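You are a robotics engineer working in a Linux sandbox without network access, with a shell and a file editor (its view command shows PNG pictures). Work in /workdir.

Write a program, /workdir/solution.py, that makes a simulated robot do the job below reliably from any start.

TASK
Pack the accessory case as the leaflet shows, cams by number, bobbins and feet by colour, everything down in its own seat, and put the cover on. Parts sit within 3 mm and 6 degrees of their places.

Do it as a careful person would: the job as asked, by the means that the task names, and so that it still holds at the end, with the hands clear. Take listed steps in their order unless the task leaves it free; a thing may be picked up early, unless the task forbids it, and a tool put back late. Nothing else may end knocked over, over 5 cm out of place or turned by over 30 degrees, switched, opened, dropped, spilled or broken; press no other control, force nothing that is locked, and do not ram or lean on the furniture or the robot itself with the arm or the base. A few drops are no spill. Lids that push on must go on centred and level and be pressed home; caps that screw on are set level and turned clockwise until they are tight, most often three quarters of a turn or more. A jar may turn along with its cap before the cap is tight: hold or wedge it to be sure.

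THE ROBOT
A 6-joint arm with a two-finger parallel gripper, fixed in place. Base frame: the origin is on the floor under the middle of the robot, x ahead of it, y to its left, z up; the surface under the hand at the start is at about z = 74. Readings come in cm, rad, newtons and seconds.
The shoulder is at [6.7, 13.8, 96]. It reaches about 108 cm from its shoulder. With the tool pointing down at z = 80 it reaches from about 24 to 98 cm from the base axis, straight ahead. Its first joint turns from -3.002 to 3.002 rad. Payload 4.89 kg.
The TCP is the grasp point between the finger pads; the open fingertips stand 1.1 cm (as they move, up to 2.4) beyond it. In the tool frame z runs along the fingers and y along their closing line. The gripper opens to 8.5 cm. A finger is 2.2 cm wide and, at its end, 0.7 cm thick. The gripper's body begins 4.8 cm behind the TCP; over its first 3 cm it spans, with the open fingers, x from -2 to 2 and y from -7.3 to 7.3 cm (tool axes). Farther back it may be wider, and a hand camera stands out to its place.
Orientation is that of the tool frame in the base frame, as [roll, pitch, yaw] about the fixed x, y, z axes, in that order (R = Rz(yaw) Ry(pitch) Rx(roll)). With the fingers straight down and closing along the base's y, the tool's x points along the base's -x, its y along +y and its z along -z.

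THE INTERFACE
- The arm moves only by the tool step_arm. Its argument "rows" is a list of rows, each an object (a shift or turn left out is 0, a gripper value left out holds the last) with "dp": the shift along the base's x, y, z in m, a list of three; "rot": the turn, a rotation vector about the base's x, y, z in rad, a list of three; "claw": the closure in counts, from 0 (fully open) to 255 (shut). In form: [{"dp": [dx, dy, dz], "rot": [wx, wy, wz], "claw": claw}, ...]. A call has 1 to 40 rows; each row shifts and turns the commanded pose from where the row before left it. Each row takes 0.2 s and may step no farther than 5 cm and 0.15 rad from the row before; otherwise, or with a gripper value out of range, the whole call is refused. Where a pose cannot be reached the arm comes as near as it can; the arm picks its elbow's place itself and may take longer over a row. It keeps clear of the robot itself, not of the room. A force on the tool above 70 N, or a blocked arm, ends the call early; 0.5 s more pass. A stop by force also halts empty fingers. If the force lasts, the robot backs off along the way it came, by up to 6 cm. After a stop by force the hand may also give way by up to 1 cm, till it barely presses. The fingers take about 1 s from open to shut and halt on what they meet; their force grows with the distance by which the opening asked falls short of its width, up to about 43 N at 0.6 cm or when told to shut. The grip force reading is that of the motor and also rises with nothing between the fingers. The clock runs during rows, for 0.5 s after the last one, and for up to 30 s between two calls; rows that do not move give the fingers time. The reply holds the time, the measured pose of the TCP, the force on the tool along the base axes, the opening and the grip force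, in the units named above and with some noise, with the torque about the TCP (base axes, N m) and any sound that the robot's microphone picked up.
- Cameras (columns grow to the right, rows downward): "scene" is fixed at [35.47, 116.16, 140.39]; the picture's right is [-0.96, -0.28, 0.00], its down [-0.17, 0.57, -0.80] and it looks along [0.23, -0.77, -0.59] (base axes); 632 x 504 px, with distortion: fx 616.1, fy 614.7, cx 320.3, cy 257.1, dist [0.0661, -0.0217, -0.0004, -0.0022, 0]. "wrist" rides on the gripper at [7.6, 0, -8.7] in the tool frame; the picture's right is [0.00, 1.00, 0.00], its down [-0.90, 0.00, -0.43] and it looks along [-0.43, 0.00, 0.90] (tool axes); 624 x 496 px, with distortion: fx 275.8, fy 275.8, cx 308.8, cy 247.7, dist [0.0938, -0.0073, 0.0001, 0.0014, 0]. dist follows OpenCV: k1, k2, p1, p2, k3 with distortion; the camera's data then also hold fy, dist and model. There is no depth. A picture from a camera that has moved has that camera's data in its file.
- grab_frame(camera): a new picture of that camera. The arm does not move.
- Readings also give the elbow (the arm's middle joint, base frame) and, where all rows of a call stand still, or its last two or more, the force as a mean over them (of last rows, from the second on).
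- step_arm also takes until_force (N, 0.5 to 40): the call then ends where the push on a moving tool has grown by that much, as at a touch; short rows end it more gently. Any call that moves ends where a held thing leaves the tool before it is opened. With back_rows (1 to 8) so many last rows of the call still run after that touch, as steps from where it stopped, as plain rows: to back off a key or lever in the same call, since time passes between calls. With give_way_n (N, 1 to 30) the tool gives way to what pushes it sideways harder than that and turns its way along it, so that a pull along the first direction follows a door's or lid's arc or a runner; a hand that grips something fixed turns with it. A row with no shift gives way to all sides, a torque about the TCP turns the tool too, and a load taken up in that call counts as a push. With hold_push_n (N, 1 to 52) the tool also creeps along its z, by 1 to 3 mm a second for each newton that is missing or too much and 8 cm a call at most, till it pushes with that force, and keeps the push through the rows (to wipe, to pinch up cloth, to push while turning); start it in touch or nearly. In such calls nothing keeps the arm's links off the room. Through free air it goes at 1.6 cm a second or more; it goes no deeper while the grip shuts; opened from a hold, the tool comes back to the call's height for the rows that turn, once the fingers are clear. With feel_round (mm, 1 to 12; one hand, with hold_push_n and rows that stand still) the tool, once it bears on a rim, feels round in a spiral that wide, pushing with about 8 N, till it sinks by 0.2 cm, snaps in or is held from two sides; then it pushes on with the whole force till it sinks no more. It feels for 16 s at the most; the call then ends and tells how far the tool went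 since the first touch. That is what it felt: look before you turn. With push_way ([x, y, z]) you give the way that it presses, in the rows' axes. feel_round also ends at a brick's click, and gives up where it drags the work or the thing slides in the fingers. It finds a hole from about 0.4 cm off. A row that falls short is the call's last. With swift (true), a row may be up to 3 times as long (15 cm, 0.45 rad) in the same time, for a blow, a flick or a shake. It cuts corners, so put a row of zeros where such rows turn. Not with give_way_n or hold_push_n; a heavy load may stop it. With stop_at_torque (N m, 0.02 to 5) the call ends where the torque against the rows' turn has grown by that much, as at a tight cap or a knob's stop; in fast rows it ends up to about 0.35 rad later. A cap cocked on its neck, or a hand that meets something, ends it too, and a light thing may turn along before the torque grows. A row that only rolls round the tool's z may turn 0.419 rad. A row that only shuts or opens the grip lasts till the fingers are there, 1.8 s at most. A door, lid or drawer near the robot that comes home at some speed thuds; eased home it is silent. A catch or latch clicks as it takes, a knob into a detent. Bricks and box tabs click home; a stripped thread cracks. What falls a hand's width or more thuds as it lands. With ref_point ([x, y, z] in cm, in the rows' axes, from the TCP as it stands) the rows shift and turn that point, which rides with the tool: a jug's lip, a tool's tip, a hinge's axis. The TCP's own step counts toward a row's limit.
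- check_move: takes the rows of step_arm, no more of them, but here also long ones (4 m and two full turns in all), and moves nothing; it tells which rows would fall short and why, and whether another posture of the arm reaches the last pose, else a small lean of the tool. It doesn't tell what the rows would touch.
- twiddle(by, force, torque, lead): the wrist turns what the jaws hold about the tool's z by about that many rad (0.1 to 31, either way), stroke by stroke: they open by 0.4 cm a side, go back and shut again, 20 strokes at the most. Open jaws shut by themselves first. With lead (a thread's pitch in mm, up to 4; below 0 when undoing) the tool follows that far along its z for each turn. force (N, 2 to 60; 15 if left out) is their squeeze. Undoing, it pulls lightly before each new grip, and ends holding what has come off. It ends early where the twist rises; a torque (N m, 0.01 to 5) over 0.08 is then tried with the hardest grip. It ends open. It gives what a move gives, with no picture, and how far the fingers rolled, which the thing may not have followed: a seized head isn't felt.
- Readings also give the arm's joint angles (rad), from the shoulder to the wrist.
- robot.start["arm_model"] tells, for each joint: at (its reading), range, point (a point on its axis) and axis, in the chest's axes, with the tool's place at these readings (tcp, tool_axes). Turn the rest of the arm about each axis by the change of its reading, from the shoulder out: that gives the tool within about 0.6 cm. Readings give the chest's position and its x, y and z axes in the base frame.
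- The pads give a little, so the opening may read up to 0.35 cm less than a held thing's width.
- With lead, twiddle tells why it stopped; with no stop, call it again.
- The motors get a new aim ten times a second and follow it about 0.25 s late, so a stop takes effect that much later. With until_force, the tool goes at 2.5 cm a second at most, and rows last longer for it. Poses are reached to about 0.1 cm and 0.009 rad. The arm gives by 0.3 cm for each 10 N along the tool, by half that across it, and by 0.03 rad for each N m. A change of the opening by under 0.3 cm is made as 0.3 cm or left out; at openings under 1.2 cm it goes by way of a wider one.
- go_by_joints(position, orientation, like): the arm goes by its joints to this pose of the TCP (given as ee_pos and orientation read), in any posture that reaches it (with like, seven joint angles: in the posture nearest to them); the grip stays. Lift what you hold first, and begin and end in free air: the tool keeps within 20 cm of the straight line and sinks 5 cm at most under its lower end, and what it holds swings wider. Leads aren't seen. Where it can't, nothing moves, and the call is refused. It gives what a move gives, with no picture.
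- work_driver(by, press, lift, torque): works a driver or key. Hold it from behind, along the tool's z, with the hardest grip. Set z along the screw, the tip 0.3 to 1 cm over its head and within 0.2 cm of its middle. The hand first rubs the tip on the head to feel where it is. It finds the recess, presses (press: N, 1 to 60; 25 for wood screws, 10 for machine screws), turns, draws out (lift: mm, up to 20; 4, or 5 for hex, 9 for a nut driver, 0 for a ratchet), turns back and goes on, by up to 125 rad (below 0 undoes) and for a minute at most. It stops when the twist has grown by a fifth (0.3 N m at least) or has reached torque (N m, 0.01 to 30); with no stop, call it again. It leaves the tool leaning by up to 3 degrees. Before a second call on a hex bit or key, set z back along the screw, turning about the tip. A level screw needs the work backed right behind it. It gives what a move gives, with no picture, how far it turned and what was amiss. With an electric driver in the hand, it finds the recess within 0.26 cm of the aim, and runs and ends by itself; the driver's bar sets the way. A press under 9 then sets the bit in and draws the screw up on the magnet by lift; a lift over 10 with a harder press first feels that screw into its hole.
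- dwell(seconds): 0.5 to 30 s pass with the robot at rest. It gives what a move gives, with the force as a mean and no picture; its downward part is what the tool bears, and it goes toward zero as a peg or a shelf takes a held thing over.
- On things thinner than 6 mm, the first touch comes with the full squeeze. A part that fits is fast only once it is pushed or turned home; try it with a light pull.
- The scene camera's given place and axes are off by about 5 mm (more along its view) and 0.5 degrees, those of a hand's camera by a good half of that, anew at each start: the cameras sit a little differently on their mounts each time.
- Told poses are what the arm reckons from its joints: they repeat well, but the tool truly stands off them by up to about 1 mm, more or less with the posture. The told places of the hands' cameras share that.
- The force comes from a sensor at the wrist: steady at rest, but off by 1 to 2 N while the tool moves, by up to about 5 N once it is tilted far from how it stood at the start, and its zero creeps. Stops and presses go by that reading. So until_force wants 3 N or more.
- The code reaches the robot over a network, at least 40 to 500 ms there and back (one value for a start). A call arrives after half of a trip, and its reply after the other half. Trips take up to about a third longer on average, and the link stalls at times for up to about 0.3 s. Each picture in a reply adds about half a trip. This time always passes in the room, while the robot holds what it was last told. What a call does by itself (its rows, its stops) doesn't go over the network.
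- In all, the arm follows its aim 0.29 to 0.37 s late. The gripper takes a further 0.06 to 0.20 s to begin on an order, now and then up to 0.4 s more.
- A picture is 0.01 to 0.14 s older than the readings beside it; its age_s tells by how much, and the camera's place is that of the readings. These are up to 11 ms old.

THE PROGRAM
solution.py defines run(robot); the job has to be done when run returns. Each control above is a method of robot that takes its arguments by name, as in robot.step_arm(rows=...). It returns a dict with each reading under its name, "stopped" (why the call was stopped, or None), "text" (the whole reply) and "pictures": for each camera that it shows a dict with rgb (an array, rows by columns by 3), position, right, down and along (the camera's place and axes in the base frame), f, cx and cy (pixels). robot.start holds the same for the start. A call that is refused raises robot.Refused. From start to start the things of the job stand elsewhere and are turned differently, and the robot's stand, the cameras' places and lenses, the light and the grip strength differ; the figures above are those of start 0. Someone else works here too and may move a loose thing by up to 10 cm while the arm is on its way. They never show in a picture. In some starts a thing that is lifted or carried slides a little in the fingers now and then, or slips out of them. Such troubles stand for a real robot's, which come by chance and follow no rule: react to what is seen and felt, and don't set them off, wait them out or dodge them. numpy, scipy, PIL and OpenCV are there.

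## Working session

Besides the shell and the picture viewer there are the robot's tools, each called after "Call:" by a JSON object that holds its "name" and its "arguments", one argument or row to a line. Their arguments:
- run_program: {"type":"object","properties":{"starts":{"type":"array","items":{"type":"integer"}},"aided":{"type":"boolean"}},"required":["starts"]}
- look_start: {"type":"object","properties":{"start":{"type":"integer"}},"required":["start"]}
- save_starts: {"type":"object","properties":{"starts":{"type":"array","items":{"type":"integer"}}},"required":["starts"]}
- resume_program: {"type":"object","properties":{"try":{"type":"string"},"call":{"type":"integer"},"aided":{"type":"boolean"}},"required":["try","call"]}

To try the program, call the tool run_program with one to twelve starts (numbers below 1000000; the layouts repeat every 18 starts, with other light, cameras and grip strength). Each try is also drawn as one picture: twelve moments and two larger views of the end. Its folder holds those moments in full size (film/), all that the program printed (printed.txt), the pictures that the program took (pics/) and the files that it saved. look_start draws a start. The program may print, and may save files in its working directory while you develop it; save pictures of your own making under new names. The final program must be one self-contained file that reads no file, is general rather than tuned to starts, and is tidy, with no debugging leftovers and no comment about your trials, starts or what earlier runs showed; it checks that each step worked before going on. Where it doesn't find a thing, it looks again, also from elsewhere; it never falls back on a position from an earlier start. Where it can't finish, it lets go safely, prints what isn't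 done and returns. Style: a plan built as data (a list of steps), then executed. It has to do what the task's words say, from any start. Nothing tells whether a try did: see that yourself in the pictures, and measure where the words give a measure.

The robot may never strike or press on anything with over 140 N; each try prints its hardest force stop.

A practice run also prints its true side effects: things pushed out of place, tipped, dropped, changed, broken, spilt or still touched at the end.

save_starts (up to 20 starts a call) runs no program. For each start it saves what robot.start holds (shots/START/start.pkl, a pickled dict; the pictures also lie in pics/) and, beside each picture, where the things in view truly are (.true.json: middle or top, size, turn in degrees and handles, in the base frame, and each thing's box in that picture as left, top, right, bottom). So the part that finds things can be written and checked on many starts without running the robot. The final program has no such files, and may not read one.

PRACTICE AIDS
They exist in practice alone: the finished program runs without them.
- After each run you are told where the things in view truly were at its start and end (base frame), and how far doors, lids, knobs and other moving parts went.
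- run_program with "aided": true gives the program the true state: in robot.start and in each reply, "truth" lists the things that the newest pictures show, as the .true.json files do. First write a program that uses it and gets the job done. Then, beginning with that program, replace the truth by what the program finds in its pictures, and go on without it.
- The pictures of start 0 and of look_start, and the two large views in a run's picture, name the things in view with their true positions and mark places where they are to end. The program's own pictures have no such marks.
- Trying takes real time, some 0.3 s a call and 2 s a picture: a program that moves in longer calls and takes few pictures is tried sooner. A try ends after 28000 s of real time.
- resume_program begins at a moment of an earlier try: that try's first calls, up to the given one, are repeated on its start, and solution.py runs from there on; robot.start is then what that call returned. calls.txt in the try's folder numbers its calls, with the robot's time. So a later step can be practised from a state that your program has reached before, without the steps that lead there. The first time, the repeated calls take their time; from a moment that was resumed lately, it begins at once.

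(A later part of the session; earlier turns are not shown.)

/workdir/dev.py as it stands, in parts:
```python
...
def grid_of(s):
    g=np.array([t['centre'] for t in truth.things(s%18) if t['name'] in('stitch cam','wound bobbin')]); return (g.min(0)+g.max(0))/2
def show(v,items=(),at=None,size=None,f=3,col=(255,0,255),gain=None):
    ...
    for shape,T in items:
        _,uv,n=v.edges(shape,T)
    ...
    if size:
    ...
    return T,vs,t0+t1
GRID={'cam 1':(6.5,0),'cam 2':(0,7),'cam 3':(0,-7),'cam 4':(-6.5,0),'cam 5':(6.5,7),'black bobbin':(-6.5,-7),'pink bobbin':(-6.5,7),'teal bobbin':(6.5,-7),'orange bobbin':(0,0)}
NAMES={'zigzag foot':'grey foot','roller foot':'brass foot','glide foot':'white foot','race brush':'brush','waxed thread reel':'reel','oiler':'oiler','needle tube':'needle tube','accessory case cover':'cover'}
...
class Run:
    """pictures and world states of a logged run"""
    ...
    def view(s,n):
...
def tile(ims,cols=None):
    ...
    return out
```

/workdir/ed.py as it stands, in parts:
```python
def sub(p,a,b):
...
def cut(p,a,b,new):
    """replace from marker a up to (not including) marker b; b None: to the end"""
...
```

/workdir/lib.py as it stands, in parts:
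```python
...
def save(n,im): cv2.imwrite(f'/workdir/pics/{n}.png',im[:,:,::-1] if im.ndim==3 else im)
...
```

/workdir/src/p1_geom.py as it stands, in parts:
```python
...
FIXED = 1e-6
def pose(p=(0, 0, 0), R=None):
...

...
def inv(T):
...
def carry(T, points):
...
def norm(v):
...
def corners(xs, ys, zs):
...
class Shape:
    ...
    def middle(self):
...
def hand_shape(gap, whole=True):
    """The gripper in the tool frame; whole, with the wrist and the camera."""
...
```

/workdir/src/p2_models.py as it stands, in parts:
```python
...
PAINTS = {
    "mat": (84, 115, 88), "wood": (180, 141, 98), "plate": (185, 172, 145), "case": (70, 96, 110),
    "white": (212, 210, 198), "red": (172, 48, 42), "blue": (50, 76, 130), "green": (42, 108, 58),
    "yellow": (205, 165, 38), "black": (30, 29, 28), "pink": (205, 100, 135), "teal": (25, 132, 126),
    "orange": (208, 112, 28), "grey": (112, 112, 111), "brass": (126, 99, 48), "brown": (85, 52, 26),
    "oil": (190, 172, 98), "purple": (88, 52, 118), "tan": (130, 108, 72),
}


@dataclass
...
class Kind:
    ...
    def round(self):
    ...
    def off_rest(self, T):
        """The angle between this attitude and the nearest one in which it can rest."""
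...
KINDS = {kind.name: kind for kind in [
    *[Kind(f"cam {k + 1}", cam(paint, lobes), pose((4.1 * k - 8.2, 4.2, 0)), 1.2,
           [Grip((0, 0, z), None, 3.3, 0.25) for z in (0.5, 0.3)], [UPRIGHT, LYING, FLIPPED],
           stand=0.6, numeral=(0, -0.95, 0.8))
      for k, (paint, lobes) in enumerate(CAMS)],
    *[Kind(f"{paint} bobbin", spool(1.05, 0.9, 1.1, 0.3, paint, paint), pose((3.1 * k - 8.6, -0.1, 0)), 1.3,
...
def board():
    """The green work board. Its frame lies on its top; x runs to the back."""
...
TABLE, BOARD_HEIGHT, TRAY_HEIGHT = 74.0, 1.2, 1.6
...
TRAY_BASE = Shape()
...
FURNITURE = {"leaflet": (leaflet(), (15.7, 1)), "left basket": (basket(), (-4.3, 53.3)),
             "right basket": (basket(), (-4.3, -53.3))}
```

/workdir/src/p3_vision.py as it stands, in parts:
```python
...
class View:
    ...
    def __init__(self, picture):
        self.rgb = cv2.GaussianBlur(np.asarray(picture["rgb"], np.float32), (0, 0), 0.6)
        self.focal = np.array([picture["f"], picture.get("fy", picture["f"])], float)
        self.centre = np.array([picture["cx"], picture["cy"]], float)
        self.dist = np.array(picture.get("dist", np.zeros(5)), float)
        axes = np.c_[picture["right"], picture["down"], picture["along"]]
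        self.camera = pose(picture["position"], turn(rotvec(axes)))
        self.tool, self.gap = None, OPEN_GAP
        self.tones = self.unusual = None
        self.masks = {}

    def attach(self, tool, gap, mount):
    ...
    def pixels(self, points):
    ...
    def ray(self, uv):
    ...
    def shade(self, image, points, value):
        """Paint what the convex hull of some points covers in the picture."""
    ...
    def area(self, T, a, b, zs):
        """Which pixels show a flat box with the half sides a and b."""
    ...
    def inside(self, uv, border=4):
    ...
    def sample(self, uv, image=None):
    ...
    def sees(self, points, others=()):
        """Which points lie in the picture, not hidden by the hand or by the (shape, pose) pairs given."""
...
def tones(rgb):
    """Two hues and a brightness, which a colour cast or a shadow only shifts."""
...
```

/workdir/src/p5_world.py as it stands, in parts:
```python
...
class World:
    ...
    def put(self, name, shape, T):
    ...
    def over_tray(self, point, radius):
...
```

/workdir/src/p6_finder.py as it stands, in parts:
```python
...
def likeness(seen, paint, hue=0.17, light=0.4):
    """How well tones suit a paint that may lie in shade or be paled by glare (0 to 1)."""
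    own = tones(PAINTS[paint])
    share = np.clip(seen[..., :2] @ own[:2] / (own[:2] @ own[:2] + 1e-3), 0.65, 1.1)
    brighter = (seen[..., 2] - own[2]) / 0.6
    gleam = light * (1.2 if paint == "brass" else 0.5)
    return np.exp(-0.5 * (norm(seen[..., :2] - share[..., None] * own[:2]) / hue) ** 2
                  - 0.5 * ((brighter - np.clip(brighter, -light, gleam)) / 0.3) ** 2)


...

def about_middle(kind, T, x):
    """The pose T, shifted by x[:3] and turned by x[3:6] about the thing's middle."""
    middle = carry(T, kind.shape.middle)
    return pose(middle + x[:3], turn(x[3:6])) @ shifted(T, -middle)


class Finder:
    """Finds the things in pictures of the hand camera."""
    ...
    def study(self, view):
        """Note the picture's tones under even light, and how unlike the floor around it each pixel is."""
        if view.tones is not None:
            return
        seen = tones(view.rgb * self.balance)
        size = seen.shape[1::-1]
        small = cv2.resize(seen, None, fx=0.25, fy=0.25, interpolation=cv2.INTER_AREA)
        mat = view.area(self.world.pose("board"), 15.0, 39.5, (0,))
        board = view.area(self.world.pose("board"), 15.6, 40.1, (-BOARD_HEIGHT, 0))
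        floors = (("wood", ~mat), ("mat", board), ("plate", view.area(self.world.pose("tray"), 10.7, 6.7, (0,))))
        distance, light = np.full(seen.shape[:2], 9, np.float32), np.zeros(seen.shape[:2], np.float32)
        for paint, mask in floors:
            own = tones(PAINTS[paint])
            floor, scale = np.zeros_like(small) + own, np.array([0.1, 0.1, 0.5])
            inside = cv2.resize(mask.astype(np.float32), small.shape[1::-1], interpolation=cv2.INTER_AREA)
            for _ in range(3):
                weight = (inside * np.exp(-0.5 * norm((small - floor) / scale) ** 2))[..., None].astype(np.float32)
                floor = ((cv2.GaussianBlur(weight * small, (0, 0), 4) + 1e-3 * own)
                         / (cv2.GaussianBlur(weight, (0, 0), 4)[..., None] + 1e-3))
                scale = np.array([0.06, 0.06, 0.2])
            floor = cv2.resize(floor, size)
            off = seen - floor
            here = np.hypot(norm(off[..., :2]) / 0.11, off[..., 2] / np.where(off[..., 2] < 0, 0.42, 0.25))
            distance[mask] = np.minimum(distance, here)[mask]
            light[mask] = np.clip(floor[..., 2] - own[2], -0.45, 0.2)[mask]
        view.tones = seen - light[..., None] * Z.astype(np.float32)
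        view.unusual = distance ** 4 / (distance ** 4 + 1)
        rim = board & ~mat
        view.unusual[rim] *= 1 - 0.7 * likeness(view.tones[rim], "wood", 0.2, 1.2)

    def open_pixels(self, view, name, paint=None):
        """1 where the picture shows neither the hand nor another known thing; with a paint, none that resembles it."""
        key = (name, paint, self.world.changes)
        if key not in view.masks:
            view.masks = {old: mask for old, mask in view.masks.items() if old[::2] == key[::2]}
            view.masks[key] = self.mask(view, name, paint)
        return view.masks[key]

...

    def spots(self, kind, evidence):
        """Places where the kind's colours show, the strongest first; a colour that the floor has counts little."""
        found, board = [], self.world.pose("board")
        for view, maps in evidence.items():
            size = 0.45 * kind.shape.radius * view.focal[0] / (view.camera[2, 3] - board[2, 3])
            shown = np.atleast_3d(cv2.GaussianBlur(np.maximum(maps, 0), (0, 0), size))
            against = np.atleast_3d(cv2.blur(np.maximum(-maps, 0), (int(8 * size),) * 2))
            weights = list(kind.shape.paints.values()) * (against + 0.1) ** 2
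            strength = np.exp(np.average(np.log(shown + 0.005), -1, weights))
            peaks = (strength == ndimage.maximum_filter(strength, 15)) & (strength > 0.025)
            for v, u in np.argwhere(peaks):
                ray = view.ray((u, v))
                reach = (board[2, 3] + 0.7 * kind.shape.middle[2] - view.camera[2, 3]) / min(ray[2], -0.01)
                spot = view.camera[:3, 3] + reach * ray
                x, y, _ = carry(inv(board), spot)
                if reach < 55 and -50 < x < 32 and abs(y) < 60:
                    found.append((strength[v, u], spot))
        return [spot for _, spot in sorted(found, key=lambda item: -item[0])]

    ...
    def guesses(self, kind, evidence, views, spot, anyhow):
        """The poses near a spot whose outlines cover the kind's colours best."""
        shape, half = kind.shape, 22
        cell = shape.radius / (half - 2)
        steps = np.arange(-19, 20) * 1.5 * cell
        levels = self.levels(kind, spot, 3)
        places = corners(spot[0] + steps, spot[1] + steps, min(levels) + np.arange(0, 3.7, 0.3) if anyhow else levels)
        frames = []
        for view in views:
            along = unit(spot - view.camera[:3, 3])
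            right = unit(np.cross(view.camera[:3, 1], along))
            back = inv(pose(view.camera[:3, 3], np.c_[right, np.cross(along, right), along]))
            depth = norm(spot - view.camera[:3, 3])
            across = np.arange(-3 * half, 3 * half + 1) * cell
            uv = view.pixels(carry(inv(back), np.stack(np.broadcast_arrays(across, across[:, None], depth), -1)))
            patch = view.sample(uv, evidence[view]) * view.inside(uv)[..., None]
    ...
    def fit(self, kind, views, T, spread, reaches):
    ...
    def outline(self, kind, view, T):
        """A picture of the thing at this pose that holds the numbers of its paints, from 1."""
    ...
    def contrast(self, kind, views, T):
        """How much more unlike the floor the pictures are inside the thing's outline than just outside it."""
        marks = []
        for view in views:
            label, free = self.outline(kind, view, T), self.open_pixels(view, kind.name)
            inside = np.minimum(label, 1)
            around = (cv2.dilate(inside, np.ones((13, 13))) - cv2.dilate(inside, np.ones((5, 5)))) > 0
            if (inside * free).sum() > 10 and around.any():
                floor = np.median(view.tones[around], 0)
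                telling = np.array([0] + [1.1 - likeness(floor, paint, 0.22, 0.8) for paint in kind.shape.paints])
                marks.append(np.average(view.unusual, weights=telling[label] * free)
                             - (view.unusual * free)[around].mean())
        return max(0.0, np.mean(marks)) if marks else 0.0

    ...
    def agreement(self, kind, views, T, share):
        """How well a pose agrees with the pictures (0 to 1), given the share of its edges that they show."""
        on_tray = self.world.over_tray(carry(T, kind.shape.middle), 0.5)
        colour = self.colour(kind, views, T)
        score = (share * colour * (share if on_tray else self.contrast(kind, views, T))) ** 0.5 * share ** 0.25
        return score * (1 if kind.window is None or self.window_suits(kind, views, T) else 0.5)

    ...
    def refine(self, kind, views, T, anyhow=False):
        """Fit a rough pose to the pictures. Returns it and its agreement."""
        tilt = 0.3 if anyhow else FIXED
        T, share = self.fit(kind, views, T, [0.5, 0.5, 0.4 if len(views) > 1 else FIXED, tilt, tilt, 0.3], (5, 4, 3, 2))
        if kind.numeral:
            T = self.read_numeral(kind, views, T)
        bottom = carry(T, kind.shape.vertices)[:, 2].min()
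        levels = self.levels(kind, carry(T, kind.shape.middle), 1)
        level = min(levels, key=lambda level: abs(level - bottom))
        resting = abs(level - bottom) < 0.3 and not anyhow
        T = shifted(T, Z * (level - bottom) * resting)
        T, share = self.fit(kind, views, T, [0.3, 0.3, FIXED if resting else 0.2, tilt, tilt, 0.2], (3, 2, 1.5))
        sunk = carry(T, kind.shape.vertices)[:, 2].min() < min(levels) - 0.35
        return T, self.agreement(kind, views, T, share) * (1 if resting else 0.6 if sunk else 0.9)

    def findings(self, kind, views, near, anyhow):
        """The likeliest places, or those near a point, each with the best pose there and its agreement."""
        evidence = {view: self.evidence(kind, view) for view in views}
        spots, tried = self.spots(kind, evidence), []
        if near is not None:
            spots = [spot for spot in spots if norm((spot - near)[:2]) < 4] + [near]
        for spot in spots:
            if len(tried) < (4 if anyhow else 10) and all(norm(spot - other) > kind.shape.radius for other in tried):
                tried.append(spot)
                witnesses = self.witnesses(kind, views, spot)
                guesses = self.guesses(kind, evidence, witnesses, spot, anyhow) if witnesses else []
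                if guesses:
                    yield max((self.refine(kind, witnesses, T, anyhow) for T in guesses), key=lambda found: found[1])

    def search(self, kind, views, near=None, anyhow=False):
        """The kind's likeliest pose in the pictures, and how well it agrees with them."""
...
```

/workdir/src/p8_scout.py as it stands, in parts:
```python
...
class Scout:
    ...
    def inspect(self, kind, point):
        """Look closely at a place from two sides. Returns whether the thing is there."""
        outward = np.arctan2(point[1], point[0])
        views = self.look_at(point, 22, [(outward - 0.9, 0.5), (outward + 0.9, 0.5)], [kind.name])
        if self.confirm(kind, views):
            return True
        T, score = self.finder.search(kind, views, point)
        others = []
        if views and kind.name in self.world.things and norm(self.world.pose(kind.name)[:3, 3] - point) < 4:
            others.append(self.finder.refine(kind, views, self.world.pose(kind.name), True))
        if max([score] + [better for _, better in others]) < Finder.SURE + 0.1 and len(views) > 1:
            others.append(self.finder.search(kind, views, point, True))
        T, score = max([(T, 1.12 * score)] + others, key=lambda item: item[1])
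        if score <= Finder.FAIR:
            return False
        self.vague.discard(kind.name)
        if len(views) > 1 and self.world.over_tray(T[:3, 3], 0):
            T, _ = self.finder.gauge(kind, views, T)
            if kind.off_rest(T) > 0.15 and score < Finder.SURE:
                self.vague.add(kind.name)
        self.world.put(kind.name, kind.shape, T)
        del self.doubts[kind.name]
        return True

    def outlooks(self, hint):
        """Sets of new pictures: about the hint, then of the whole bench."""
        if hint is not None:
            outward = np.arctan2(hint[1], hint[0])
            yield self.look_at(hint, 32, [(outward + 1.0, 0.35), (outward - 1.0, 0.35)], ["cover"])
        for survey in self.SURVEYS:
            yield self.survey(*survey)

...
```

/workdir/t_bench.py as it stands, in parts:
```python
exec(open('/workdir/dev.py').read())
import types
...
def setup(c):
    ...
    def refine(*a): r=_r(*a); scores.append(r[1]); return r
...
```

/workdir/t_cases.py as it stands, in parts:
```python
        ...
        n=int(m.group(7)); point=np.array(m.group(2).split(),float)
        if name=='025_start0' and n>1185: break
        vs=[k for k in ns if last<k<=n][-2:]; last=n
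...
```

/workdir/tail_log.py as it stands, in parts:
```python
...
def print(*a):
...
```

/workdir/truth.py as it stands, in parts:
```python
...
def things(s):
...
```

View /workdir/pics/cases.png

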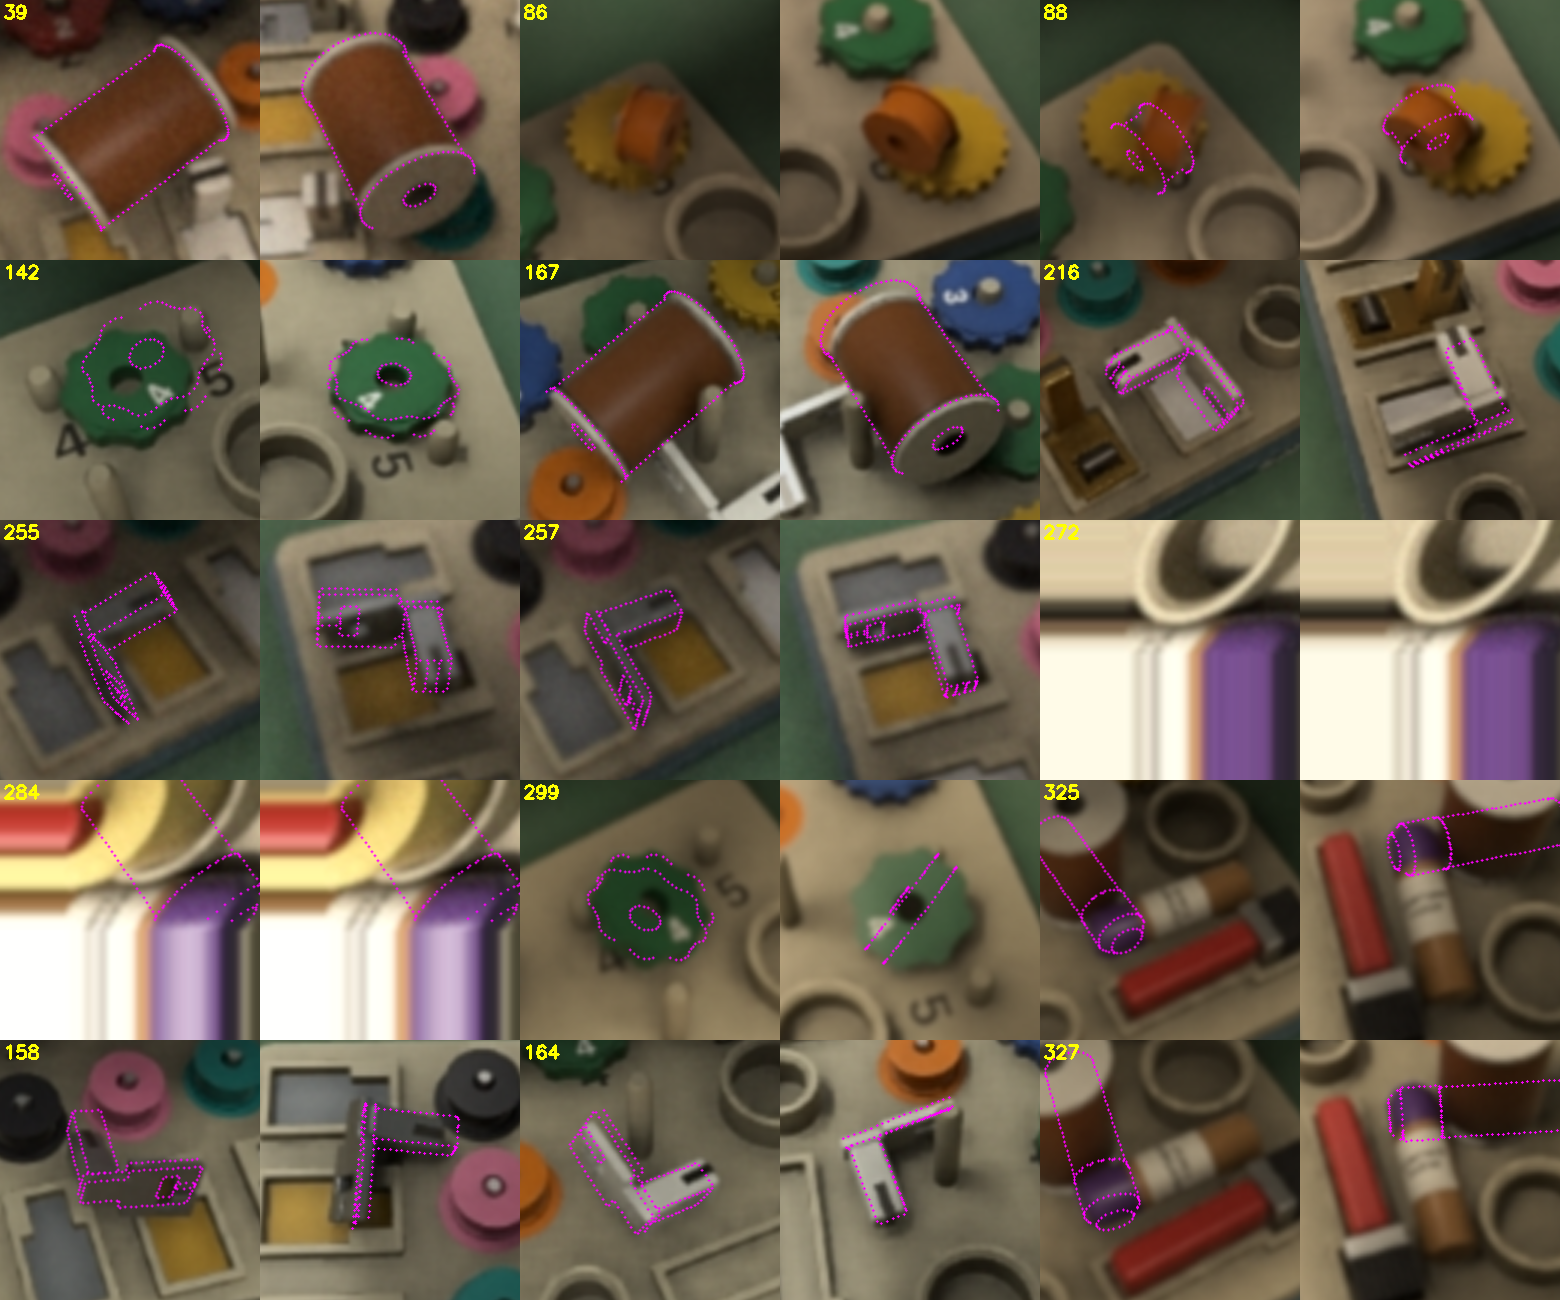

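```bash
cd /workdir && cat > t_v.py <<'E'
exec(open('/workdir/dev.py').read())
ims=[]
for run,lo,hi,at,name in (('025_start16',1150,1192,(85.7,14.7,76.7),'reel'),('025_start0',1195,1251,(86,27.8,76.6),'reel'),('025_start11',404,450,(74.4,32.4,77.3),'black bobbin')):
    r=Run(run); c=[]
    for n in r.log:
        if lo<=n<=hi:
            v,w,f,e=r.at(n); p=np.array(at)
            if v.sees(p[None]).all() and v.inside(v.pixels(p),25): c.append((norm(v.camera[:3,3]-p),n,v,w,f))
    for d,n,v,w,f in sorted(c,key=lambda c:c[0])[:4]:
        im=show(v,[(FURNITURE['leaflet'][0],w.pose('leaflet'))],at=at,size=330,f=3)
        m=f.open_pixels(v,name); u=v.pixels(np.array(at)).astype(int)
        cv2.putText(im,'%d d%.0f open%d'%(n,d,m[u[1],u[0]]),(3,18),0,.6,(255,255,0),2); ims.append(im)
    print([t for t in r.log[c[0][1]]['truth'] if t['name']=='wound bobbin' and 'bob' in name])
lib.save('cases',tile(ims,4))
E
python t_v.py | cut -c1-900
```

```text
[]
[]
[{'name': 'wound bobbin', 'centre': [15.1, 17.4, 5.6], 'size': [2.1, 2.1, 1.1], 'yaw': -167.0, 'tilt': 90, 'foot_top_z': [4.4, 6.9]}, {'name': 'wound bobbin', 'centre': [68.0, 7.5, 76.2], 'size': [2.1, 2.1, 1.1], 'yaw': -90.0, 'tilt': 0, 'foot_top_z': [75.7, 76.8]}, {'name': 'wound bobbin', 'centre': [81.0, -6.5, 76.2], 'size': [2.1, 2.1, 1.1], 'yaw': -90.0, 'tilt': 0, 'foot_top_z': [75.7, 76.8]}, {'name': 'wound bobbin', 'centre': [74.5, 0.5, 76.2], 'size': [2.1, 2.1, 1.1], 'yaw': -90.0, 'tilt': 0, 'foot_top_z': [75.7, 76.8]}]
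```

View /workdir/pics/cases.png

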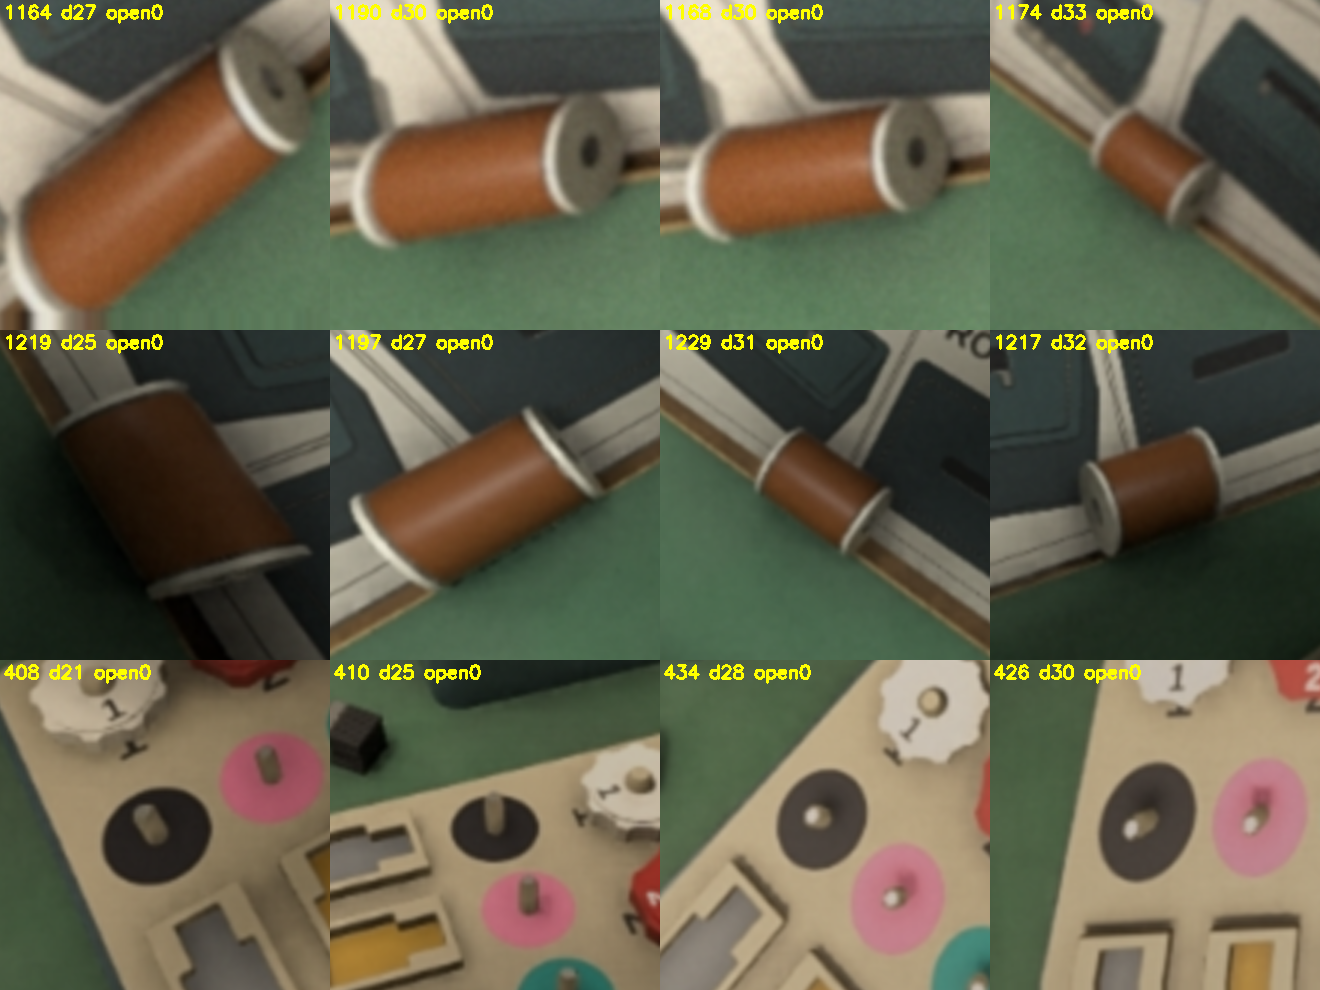

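```bash
cd /workdir && cat > t_v.py <<'E'
exec(open('/workdir/t_bench.py').read().split("if __name__")[0])
def prof(c):
    s,views=setup(c); k=KINDS[c['kind']]
    if not s.inspect(k,c['point']): return None
    T=s.world.pose(k.name); out=[]
    for v in views:
        s.finder.study(v); eye=carry(inv(T),v.camera[:3,3]); a0=np.arctan2(eye[1],eye[0])
        r={'reel':1.42,'needle tube':.7,'oiler':1.2}[k.name]; zs={'reel':[1,2.1,3.2],'needle tube':np.arange(.2,4.7,.2),'oiler':[.5,1.5,2.5]}[k.name]
        P=np.array([[(r*np.cos(a0+a),r*np.sin(a0+a),z) for a in (-.6,-.3,0,.3,.6)] for z in zs])
        out.append(np.median(v.sample(v.pixels(carry(T,P)),v.tones),1))
    return c['i'],k.name,round(c['truth']['tilt']),np.array(out),[show(v,at=carry(T,k.shape.middle),size=260,f=3) for v in views]
sel=[c for c in cases if c['kind'] in('reel','needle tube','oiler') and c['near'] and c['found'] and len(c['ns'])==2]
with Pool(2) as p: R=[r for r in p.map(prof,sel) if r]
def rgb(t): m=t[...,2]/.6; g=m-(t[...,0]+t[...,1])/3; return (np.exp(np.stack([g+t[...,0],g,g+t[...,1]],-1))-12).round()
for name in('reel','oiler','needle tube'):
    for lying in (0,1):
        A=np.array([r[3] for r in R if r[1]==name and (45<r[2]<135)==lying])
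        if not len(A): continue
        A=A.reshape(-1,*A.shape[2:]); print(name,'lying'*lying,len(A))
        if name!='needle tube': B=A.reshape(-1,3); print(rgb(np.median(B,0)),np.percentile(B,[10,50,90],axis=0).T.ravel(), tones(PAINTS['brown' if name=='reel' else 'oil']))
        else: print(' '.join('%.1f:%d,%d,%d'%(z,*c) for z,c in zip(np.arange(.2,4.7,.2),rgb(np.median(A,0)))))
lib.save('cases',tile([i for r in R if r[1]=='needle tube' for i in r[4]][:24],6))
E
export OMP_NUM_THREADS=1 OPENBLAS_NUM_THREADS=1; python t_v.py
```

```text
reel  10
[72. 52. 29.] [ 0.14  0.28  0.38 -0.54 -0.45 -0.37  2.27  2.46  2.57] [ 0.42 -0.52  2.47]
reel lying 12
[139.  85.  49.] [ 0.44  0.45  0.46 -0.49 -0.47 -0.43  2.6   2.74  2.87] [ 0.42 -0.52  2.47]
oiler  12
[90. 92. 58.] [-0.12 -0.03  0.07 -0.54 -0.4  -0.21  2.53  2.7   2.94] [ 0.09 -0.51  3.04]
oiler lying 6
[240. 208. 122.] [ 0.1   0.13  0.15 -0.5  -0.5  -0.3   3.11  3.16  3.2 ] [ 0.09 -0.51  3.04]
needle tube  6
0.2:55,67,48 0.4:49,56,38 0.6:51,55,36 0.8:55,57,37 1.0:60,60,39 1.2:67,66,42 1.4:80,78,53 1.6:92,92,66 1.8:99,99,72 2.0:101,99,71 2.2:101,97,68 2.4:101,96,68 2.6:102,96,67 2.8:109,101,71 3.0:113,104,74 3.2:112,101,73 3.4:98,85,66 3.6:78,63,61 3.8:64,50,66 4.0:63,48,74 4.2:65,49,79 4.4:66,49,80 4.6:69,50,82
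needle tube lying 6
0.2:164,128,83 0.4:171,127,80 0.6:171,126,81 0.8:173,128,80 1.0:174,127,81 1.2:169,125,79 1.4:174,132,91 1.6:207,172,130 1.8:181,142,104 2.0:159,116,73 2.2:161,118,74 2.4:166,121,75 2.6:168,122,78 2.8:170,123,80 3.0:171,124,81 3.2:174,127,86 3.4:166,121,86 3.6:121,84,87 3.8:93,64,106 4.0:92,63,114 4.2:101,70,125 4.4:102,74,125 4.6:102,74,126
```

View /workdir/pics/cases.png

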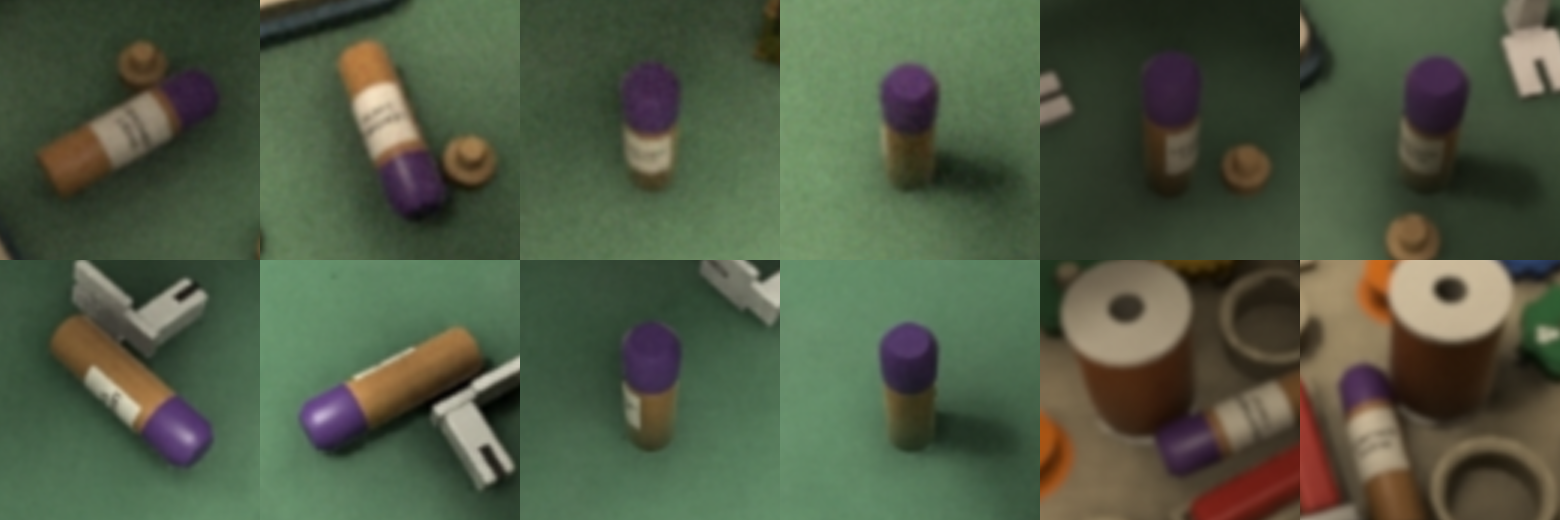

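```bash
cd /workdir && sed -n 95,297p src/p1_geom.py
```

```text
def circle(x, y, z, r, n, start=0.0, end=2 * np.pi):
    a = start + (end - start) * (np.arange(n) + 0.5) / n
    return np.c_[x + r * np.cos(a), y + r * np.sin(a), np.full(n, z)]


def corners(xs, ys, zs):
    return np.array(list(itertools.product(xs, ys, zs)), float)


class Convex:
    """A convex solid, given by points that span it."""

    def __init__(self, points, paint=None):
        hull = ConvexHull(points)
        self.paint, self.area, self.volume = paint, hull.area, hull.volume
        self.points = hull.points[hull.vertices]
        self.triangles = hull.points[hull.simplices]
        planes = np.unique(hull.equations.round(6), axis=0)
        self.normals, self.offsets = planes[:, :3], planes[:, 3]
        self.middle = self.points.mean(0)
        self.radius = norm(self.points - self.middle).max()

    def distance(self, points):
        """A lower bound of the signed distance."""
        return (points @ self.normals.T + self.offsets).max(-1)

    def hides(self, points, eye, grow):
        ray = eye - points
        along = np.clip(((self.middle - points) * ray).sum(1) / (ray * ray).sum(1), 0, 1)
        hidden = norm(points + along[:, None] * ray - self.middle) < self.radius + abs(grow)
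        depth = points[hidden] @ self.normals.T + self.offsets - grow
        rate = ray[hidden] @ self.normals.T
        t = -depth / np.where(abs(rate) < 1e-9, 1e-9, rate)
        enter = np.where(rate <= -1e-9, t, 0).max(1, initial=0)
        leave = np.where(rate > -1e-9, t, 1).min(1, initial=1)
        hidden[hidden] = enter < leave
        return hidden

    def skin(self, step):
        """Points all over the surface, about a step apart."""
        points = []
        for tri in self.triangles:
            a, b, c = np.roll(tri, -int(norm(tri - np.roll(tri, 1, 0)).argmin()), 0)
            for s in np.linspace(0, 1, int(norm(c - a) / step) + 2):
                end = a + s * (c - a)
                points.append(np.linspace(b, end, int(norm(end - b) / step) + 2))
        points = np.vstack(points)
        keep = np.unique((points / step).round(), axis=0, return_index=True)[1]
        return np.vstack([self.points, points[keep]])


class Shape:
    """A thing's solids, and the edges of it that can show in a picture."""

    def __init__(self, paint=None, step=0.15):
        self.paint, self.step = paint, step
        self.solids, self.cones = [], []
        self.points, self.tangents = np.zeros((0, 3)), np.zeros((0, 3))

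    def add_edges(self, points, tangents):
        self.points = np.vstack([self.points, points])
        self.tangents = np.vstack([self.tangents, tangents])

    def samples(self, a, b):
        a, b = np.asarray(a, float), np.asarray(b, float)
        n = max(1, int(norm(b - a) / self.step + 0.137))
        return a + np.outer((np.arange(n) + 0.5) / n, b - a), np.tile(unit(b - a), (n, 1))

    def line(self, a, b):
        self.add_edges(*self.samples(a, b))

    def outline(self, xy, z):
        for a, b in zip(xy, xy[1:] + xy[:1]):
            self.line((*a, z), (*b, z))

    def ring(self, x, y, z, r, start=0.0, end=2 * np.pi):
        points = circle(x, y, z, r, max(3, int(r * (end - start) / self.step + 0.137)), start, end)
        self.add_edges(points, unit(np.cross(Z, points - (x, y, z))))

    def rounded(self, a, b, r, z):
        """The outline of a rectangle with half sides a and b and round corners."""
        for k, (sx, sy) in enumerate([(1, 1), (-1, 1), (-1, -1), (1, -1)]):
            self.ring(sx * (a - r), sy * (b - r), z, r, k * np.pi / 2, (k + 1) * np.pi / 2)
        for s in (1, -1):
            self.line((r - a, s * b, z), (a - r, s * b, z))
            self.line((s * a, r - b, z), (s * a, b - r, z))

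    def solid(self, points, paint=None):
        self.solids.append(Convex(points, paint or self.paint))

    def block(self, xs, ys, zs, paint=None):
        self.solid(corners(xs, ys, zs), paint)

    def box(self, xs, ys, zs, paint=None):
        self.block(xs, ys, zs, paint)
        for a, b in itertools.combinations(corners(xs, ys, zs), 2):
            if np.count_nonzero(a != b) == 1:
                self.line(a, b)

    def slab(self, a, b, r, zs, paint=None):
        self.solid(np.vstack([circle(*at, r, 12) for at in corners((r - a, a - r), (r - b, b - r), zs)]), paint)

    def cone(self, z0, r0, z1, r1, x=0.0, y=0.0, paint=None, sides=True):
        self.solid(np.vstack([circle(x, y, z0, r0, 16), circle(x, y, z1, r1, 16)]), paint)
        if sides:
            self.cones.append((x, y, z0, r0, z1, r1))

    def edges(self, eye):
        """The points and tangents of the edges that the shape itself does not hide from the eye."""
        found = [(self.points, self.tangents)]
        for x, y, z0, r0, z1, r1 in self.cones:
            dx, dy, dz = eye - (x, y, z0)
            cosine = (r0 - (r0 - r1) / (z1 - z0) * dz) / (np.hypot(dx, dy) + 1e-9)
            if abs(cosine) < 1:
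                for a in np.arctan2(dy, dx) + np.arccos(cosine) * np.array([1, -1]):
                    out = np.array([np.cos(a), np.sin(a), 0])
                    found.append(self.samples((x, y, z0) + r0 * out, (x, y, z1) + r1 * out))
        points, tangents = (np.vstack(a) for a in zip(*found))
        seen = ~self.hides(points, eye, -0.012)
        return points[seen], tangents[seen]

    def hides(self, points, eye, grow):
        hidden = np.zeros(len(points), bool)
        for solid in self.solids:
            hidden |= solid.hides(points, eye, grow)
        return hidden

    def distance(self, points):
        return np.min([solid.distance(points) for solid in self.solids], 0)

    @cached_property
    def vertices(self):
        return np.vstack([solid.points for solid in self.solids])

    @cached_property
    def middle(self):
        return (self.vertices.min(0) + self.vertices.max(0)) / 2

    @cached_property
    def centre_of_mass(self):
        return np.average([solid.middle for solid in self.solids], 0, [solid.volume for solid in self.solids])

    @cached_property
    def hull(self):
        return Convex(self.vertices)

    @cached_property
    def radius(self):
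        return float(norm(self.vertices - self.middle).max())

    @cached_property
    def paints(self):
        """Each paint's rough share of the surface."""
        areas = Counter()
        for solid in self.solids:
            areas[solid.paint] += solid.area
        return {paint: area / sum(areas.values()) for paint, area in areas.items()}

    @cached_property
    def skin(self):
        return np.vstack([solid.skin(min(0.8, max(0.25, solid.radius / 8))) for solid in self.solids])


# --------------------------------------------------------------------------------------- the hand

OPEN_GAP = 8.53
PAD_HALF = 1.1
DOWN = np.diag([-1.0, 1.0, -1.0])
CAMERA = pose((7.63, 0, -8.75), np.array([[0, 1, 0], [-0.9026, 0, -0.4305], [-0.4305, 0, 0.9026]]).T)


def tip_reach(gap):
    """How far the fingertips stand beyond the TCP at this opening."""
    return float(np.sqrt(5.7 ** 2 - ((gap - 1.27) / 2) ** 2)) - 3.32


@lru_cache(maxsize=None)
def _hand(gap, whole):
    hand, inner, tip = Shape(), gap / 2, tip_reach(gap)

    def link(half, outline):
        for side in (1, -1):
            hand.solid([(x, side * y, z) for x in (-half, half) for y, z in outline])

    link(PAD_HALF, [(inner, tip), (inner + 0.75, tip), (inner + 1.45, tip - 3.75), (inner, tip - 3.75)])
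    link(1.95, [(inner + 0.1, tip - 3.75), (inner + 1.5, tip - 3.75), (inner + 1.5, tip - 4.9), (2.0, -8.0),
                (0.6, -7.3), (inner + 0.1, tip - 4.6)])
    link(1.35, [(inner + 0.4, tip - 3.5), (inner + 1.5, tip - 3.5), (inner + 3.2, tip - 4.7),
                (6.3 + 0.12 * gap, -6.2 - 0.25 * gap), (3.5, -9.0)])
    hand.block((-2.0, 2.0), (-4.0, 4.0), (-8.5, -6.0))
    hand.cone(-15.0, 4.0, -7.5, 4.0)
    if whole:
        hand.cone(-24.0, 4.6, -15.0, 4.6)
        hand.solid(np.vstack([carry(CAMERA, corners((-2.3, 2.3), (-2.3, 2.3), (-3.8, 0.0))),
                              corners((3.0,), (-1.5, 1.5), (-14.0, -11.0))]))
    return hand


def hand_shape(gap, whole=True):
    """The gripper in the tool frame; whole, with the wrist and the camera."""
    return _hand(round(float(np.clip(gap, 0, OPEN_GAP)) * 20) / 20, whole)
```

```bash
cd /workdir && cp -r src src_bak_2030 && cat > e1.py <<'E'
from ed import *
sub(1,'''    def skin(self, step):
        """Points all over the surface, about a step apart."""
        points = []
''','''    @cached_property
    def skin(self):
        """Points all over the surface."""
        points, step = [], np.clip(self.radius / 8, 0.25, 0.8)
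''')
sub(1,'''solid.skin(min(0.8, max(0.25, solid.radius / 8))) for''','''solid.skin for''')
sub(3,'''        self.masks = {}
''','''        self.studied_for = self.free = self.strange = None
''')
sub(2,'''"tan": (130, 108, 72),
}
''','''"tan": (130, 108, 72),
}
GLEAMING = ("brass", "brown", "tan")
''')
sub(6,'''(1.2 if paint == "brass" else 0.5)''','''(1.3 if paint in GLEAMING else 0.5)''')
cut(6,'@lru_cache(maxsize=None)\ndef resembles','def about_middle','')
sub(6,'''        floors = (("wood", ~mat), ("mat", board), ("plate", view.area(self.world.pose("tray"), 10.7, 6.7, (0,))))
''','''        plate, inner = (view.area(self.world.pose("tray"), a, a - 4, (0,)) for a in (10.7, 10.2))
        floors = (("wood", ~mat), ("mat", board & ~inner), ("plate", plate))
''')
cut(6,'    def open_pixels','    def spots','''    def known_paints(self, view, name):
        """For each paint, the pixels that show a known thing of it, other than the one named; None is any paint."""
        masks = defaultdict(lambda: np.zeros(view.rgb.shape[:2], np.uint8))
        for value, solid in zip((1, 0), TRAY_BASE.solids):
            view.shade(masks[None], carry(self.world.pose("tray"), solid.points), value)
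        for shape, T in self.world.others(name, "board", "leaflet", "cover") + [(hand_shape(view.gap, False), view.tool)]:
            for solid in shape.solids:
                if solid.paint not in ("plate", "case"):
                    view.shade(masks[solid.paint], carry(T, solid.skin), 1)
        for skin, _, _ in (self.world.skins[tall] for tall in ("leaflet", "cover") if tall in self.world.skins):
            view.shade(masks[None], skin[skin[:, 2] > self.world.pose("board")[2, 3] + 2.5], 1)
            for paint in ("grey", "case"):
                view.shade(masks[paint], skin, 1)
        return {paint: cv2.dilate(mask, np.ones((7, 7))) > 0 for paint, mask in masks.items()}

    def study_for(self, kind, view):
        """Note which pixels are free to show the kind, and which are strange: unlike the floor and the known things."""
        self.study(view)
        if view.studied_for == (kind, self.world.changes):
            return
        masks = self.known_paints(view, kind.name)
        view.studied_for, view.free, view.strange = (kind, self.world.changes), ~masks.pop(None), view.unusual.copy()
        for known, mask in masks.items():
            seen = view.tones[mask & view.free]
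            like = np.max([likeness(seen, paint, 0.22, 0.8) for paint in kind.shape.paints], 0)
            view.strange[mask & view.free] *= 1 - np.minimum(1, 1.4 * likeness(seen, known, 0.22, 1.5) / (like + 0.02)) ** 2

    def evidence(self, kind, view):
        """For each of the kind's paints: up to 1 where a pixel shows it, down to -1 where it shows an unlike floor."""
        self.study_for(kind, view)
        maps, empty = [], 1 - 0.6 * view.unusual - 0.4 * view.strange
        for paint in kind.shape.paints:
            like = likeness(view.tones, paint, 0.22, 0.8)
            maps.append(view.free * (view.strange * (1.2 * like - 0.2) - empty * (1 - 0.85 * like ** 2)))
        return np.stack(maps, -1).astype(np.float32)

''')
sub(6,'''        places = corners(spot[0] + steps, spot[1] + steps, min(levels) + np.arange(0, 3.7, 0.3) if anyhow else levels)
''','''        if anyhow or len(views) > 1 and self.world.over_tray(spot, 1):
            levels = min(levels) + np.arange(0, 3.7, 0.3)
        places = corners(spot[0] + steps, spot[1] + steps, levels)
''')
sub(6,'''            label, free = self.outline(kind, view, T), self.open_pixels(view, kind.name)
''','''            self.study_for(kind, view)
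            label, free = self.outline(kind, view, T), view.free
''')
sub(6,'''                marks.append(np.average(view.unusual, weights=telling[label] * free)
                             - (view.unusual * free)[around].mean())
''','''                marks.append(np.average(view.strange, weights=telling[label] * free)
                             - (view.strange * free)[around].mean())
''')
sub(6,'''(1 if kind.window is None or self''','''(1 if on_tray or kind.window is None or self''')
sub(6,'''        tilt = 0.3 if anyhow else FIXED
''','''        anyhow |= len(views) > 1 and self.world.over_tray(carry(T, kind.shape.middle), 0)
        tilt = 0.3 if anyhow else FIXED
''')
sub(6,'''    def findings(''','''    def polish(self, kind, views, T, score):
        """Fit anew from poses round about T, and keep what agrees best."""
        for step in np.random.default_rng(0).normal(0, 0.22, (14, 6)):
            T, score = max((T, score), self.refine(kind, views, about_middle(kind, T, step), True), key=lambda fit: fit[1])
        return T, score

    def findings(''')
cut(8,'        T, score = self.finder.search(kind, views, point)\n','    def outlooks','''        T, score = self.finder.search(kind, views, point)
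        former = [self.world.pose(kind.name)] if kind.name in self.world.things else []
        others = [self.finder.refine(kind, views, P, True) for P in former + [self.world.pose("tray") @ kind.seat]
                  if views and norm(P[:3, 3] - point) < 4]
        if max([score] + [better for _, better in others]) < Finder.SURE + 0.1 and len(views) > 1:
            others.append(self.finder.search(kind, views, point, True))
        T, score = max([(T, 1.12 * score)] + others, key=lambda item: item[1])
        on_tray = score > 0 and len(views) > 1 and self.world.over_tray(T[:3, 3], 0)
        if on_tray:
            T, score = self.finder.polish(kind, views, *self.finder.refine(kind, views, T, True))
        if score <= Finder.FAIR:
            return False
        self.vague.discard(kind.name)
        if on_tray and kind.off_rest(T) > 0.15 and score < Finder.SURE:
            self.vague.add(kind.name)
        self.world.put(kind.name, kind.shape, T)
        del self.doubts[kind.name]
        return True

''')
E
python e1.py; export OMP_NUM_THREADS=1 OPENBLAS_NUM_THREADS=1; time python t_bench.py on; time python t_bench.py neg
```

```text
 86 23_9         523 orange bobbin near1 on1 v2 ok0 score 0.00 err nan tilt nan (92)  0s
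 88 23_9         545 orange bobbin near1 on1 v2 ok0 score 0.46 err nan tilt nan (92)  2s
158 25_0         620 grey foot     near1 on1 v2 ok0 score 0.32 err nan tilt nan (118)  2s
215 25_11        776 white foot    near1 on1 v2 ok1 score 0.52 err 0.87 tilt  21 (90)  4s
216 25_11        789 white foot    near1 on1 v2 ok0 score 0.57 err nan tilt nan (90)  3s
217 25_11        803 white foot    near1 on1 v2 ok0 score 0.58 err nan tilt nan (90)  3s
219 25_11        828 brush         near1 on1 v2 ok1 score 0.52 err 0.13 tilt  86 (0)  7s
272 25_16       1217 needle tube   near1 on1 v1 ok0 score 0.00 err nan tilt nan (90)  0s
284 25_16       1455 needle tube   near1 on1 v1 ok0 score 0.00 err nan tilt nan (90)  0s
289 25_16       1538 needle tube   near1 on1 v1 ok0 score 0.00 err nan tilt nan (90)  0s
308 25_2         402 pink bobbin   near1 on1 v2 ok0 score 0.40 err nan tilt nan (90)  4s
325 25_2         830 needle tube   near1 on1 v2 ok0 score 0.34 err nan tilt nan (90)  5s
327 25_2         854 needle tube   near1 on1 v2 ok0 score 0.40 err nan tilt nan (90)  3s
good 61 of 74 time 194
pos [0.32 0.45 0.52 0.6 ] neg []
275 25_16       1260 oiler         near0 on0 v2 ok1 score 0.42 err 2.08 tilt   0 (90)  2s
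good 79 of 80 time 141
pos  neg [0.29 0.31 0.31 0.32 0.33 0.34 0.35 0.42]
real	1m41.568s
user	3m16.891s
sys	0m0.590s

real	1m16.279s
user	2m24.531s
sys	0m0.509s
```

```bash
cd /workdir && cat > e1.py <<'E'
from ed import *
sub(8,'''self.finder.polish(kind, views, *self.finder.refine(kind, views, T, True))''','''self.finder.polish(kind, views, T, score)''')
sub(6,'''                reach = (board[2, 3] + 0.7 * kind.shape.middle[2] - view.camera[2, 3]) / min(ray[2], -0.01)
                spot = view.camera[:3, 3] + reach * ray
''','''                for lift in (TRAY_HEIGHT + 0.5, 0):
                    reach = (board[2, 3] + lift + 0.7 * kind.shape.middle[2] - view.camera[2, 3]) / min(ray[2], -0.01)
                    spot = view.camera[:3, 3] + reach * ray
                    if self.world.over_tray(spot, 0):
                        break
''')
E
python e1.py; export OMP_NUM_THREADS=1 OPENBLAS_NUM_THREADS=1; python t_show.py 86 88 158 215 216 217 308 325 327 275
```

```text
86 orange bobbin best 0.67 share 0.77 colour 0.87 err 0.11 | nearest 0.39 share 0.49 colour 0.91 err 0.07
88 orange bobbin best 0.61 share 0.72 colour 0.84 err 0.12 | nearest 0.35 share 0.46 colour 0.87 err 0.08
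308 pink bobbin best 0.43 share 0.52 colour 0.99 err 0.11 | nearest 0.41 share 0.50 colour 0.98 err 0.04
325 needle tube best 0.40 share 0.55 colour 0.72 err 0.19 | nearest 0.40 share 0.54 colour 0.72 err 0.18
158 grey foot best 0.35 share 0.45 colour 0.90 err 2.93 | nearest 0.27 share 0.38 colour 0.85 err 2.72
215 white foot best 0.74 share 0.79 colour 0.98 err 0.19 | nearest 0.73 share 0.78 colour 0.98 err 0.19
216 white foot best 0.53 share 0.62 colour 0.95 err 0.64 | nearest 0.41 share 0.50 colour 0.98 err 0.44
217 white foot best 0.59 share 0.66 colour 0.98 err 1.86 | nearest 0.45 share 0.53 colour 0.99 err 0.71
327 needle tube best 0.45 share 0.60 colour 0.72 err 0.23 | nearest 0.44 share 0.59 colour 0.72 err 0.22
275 oiler best 0.47 share 0.52 colour 0.82 err 0.69 | nearest 0.39 share 0.43 colour 0.78 err 0.10
```

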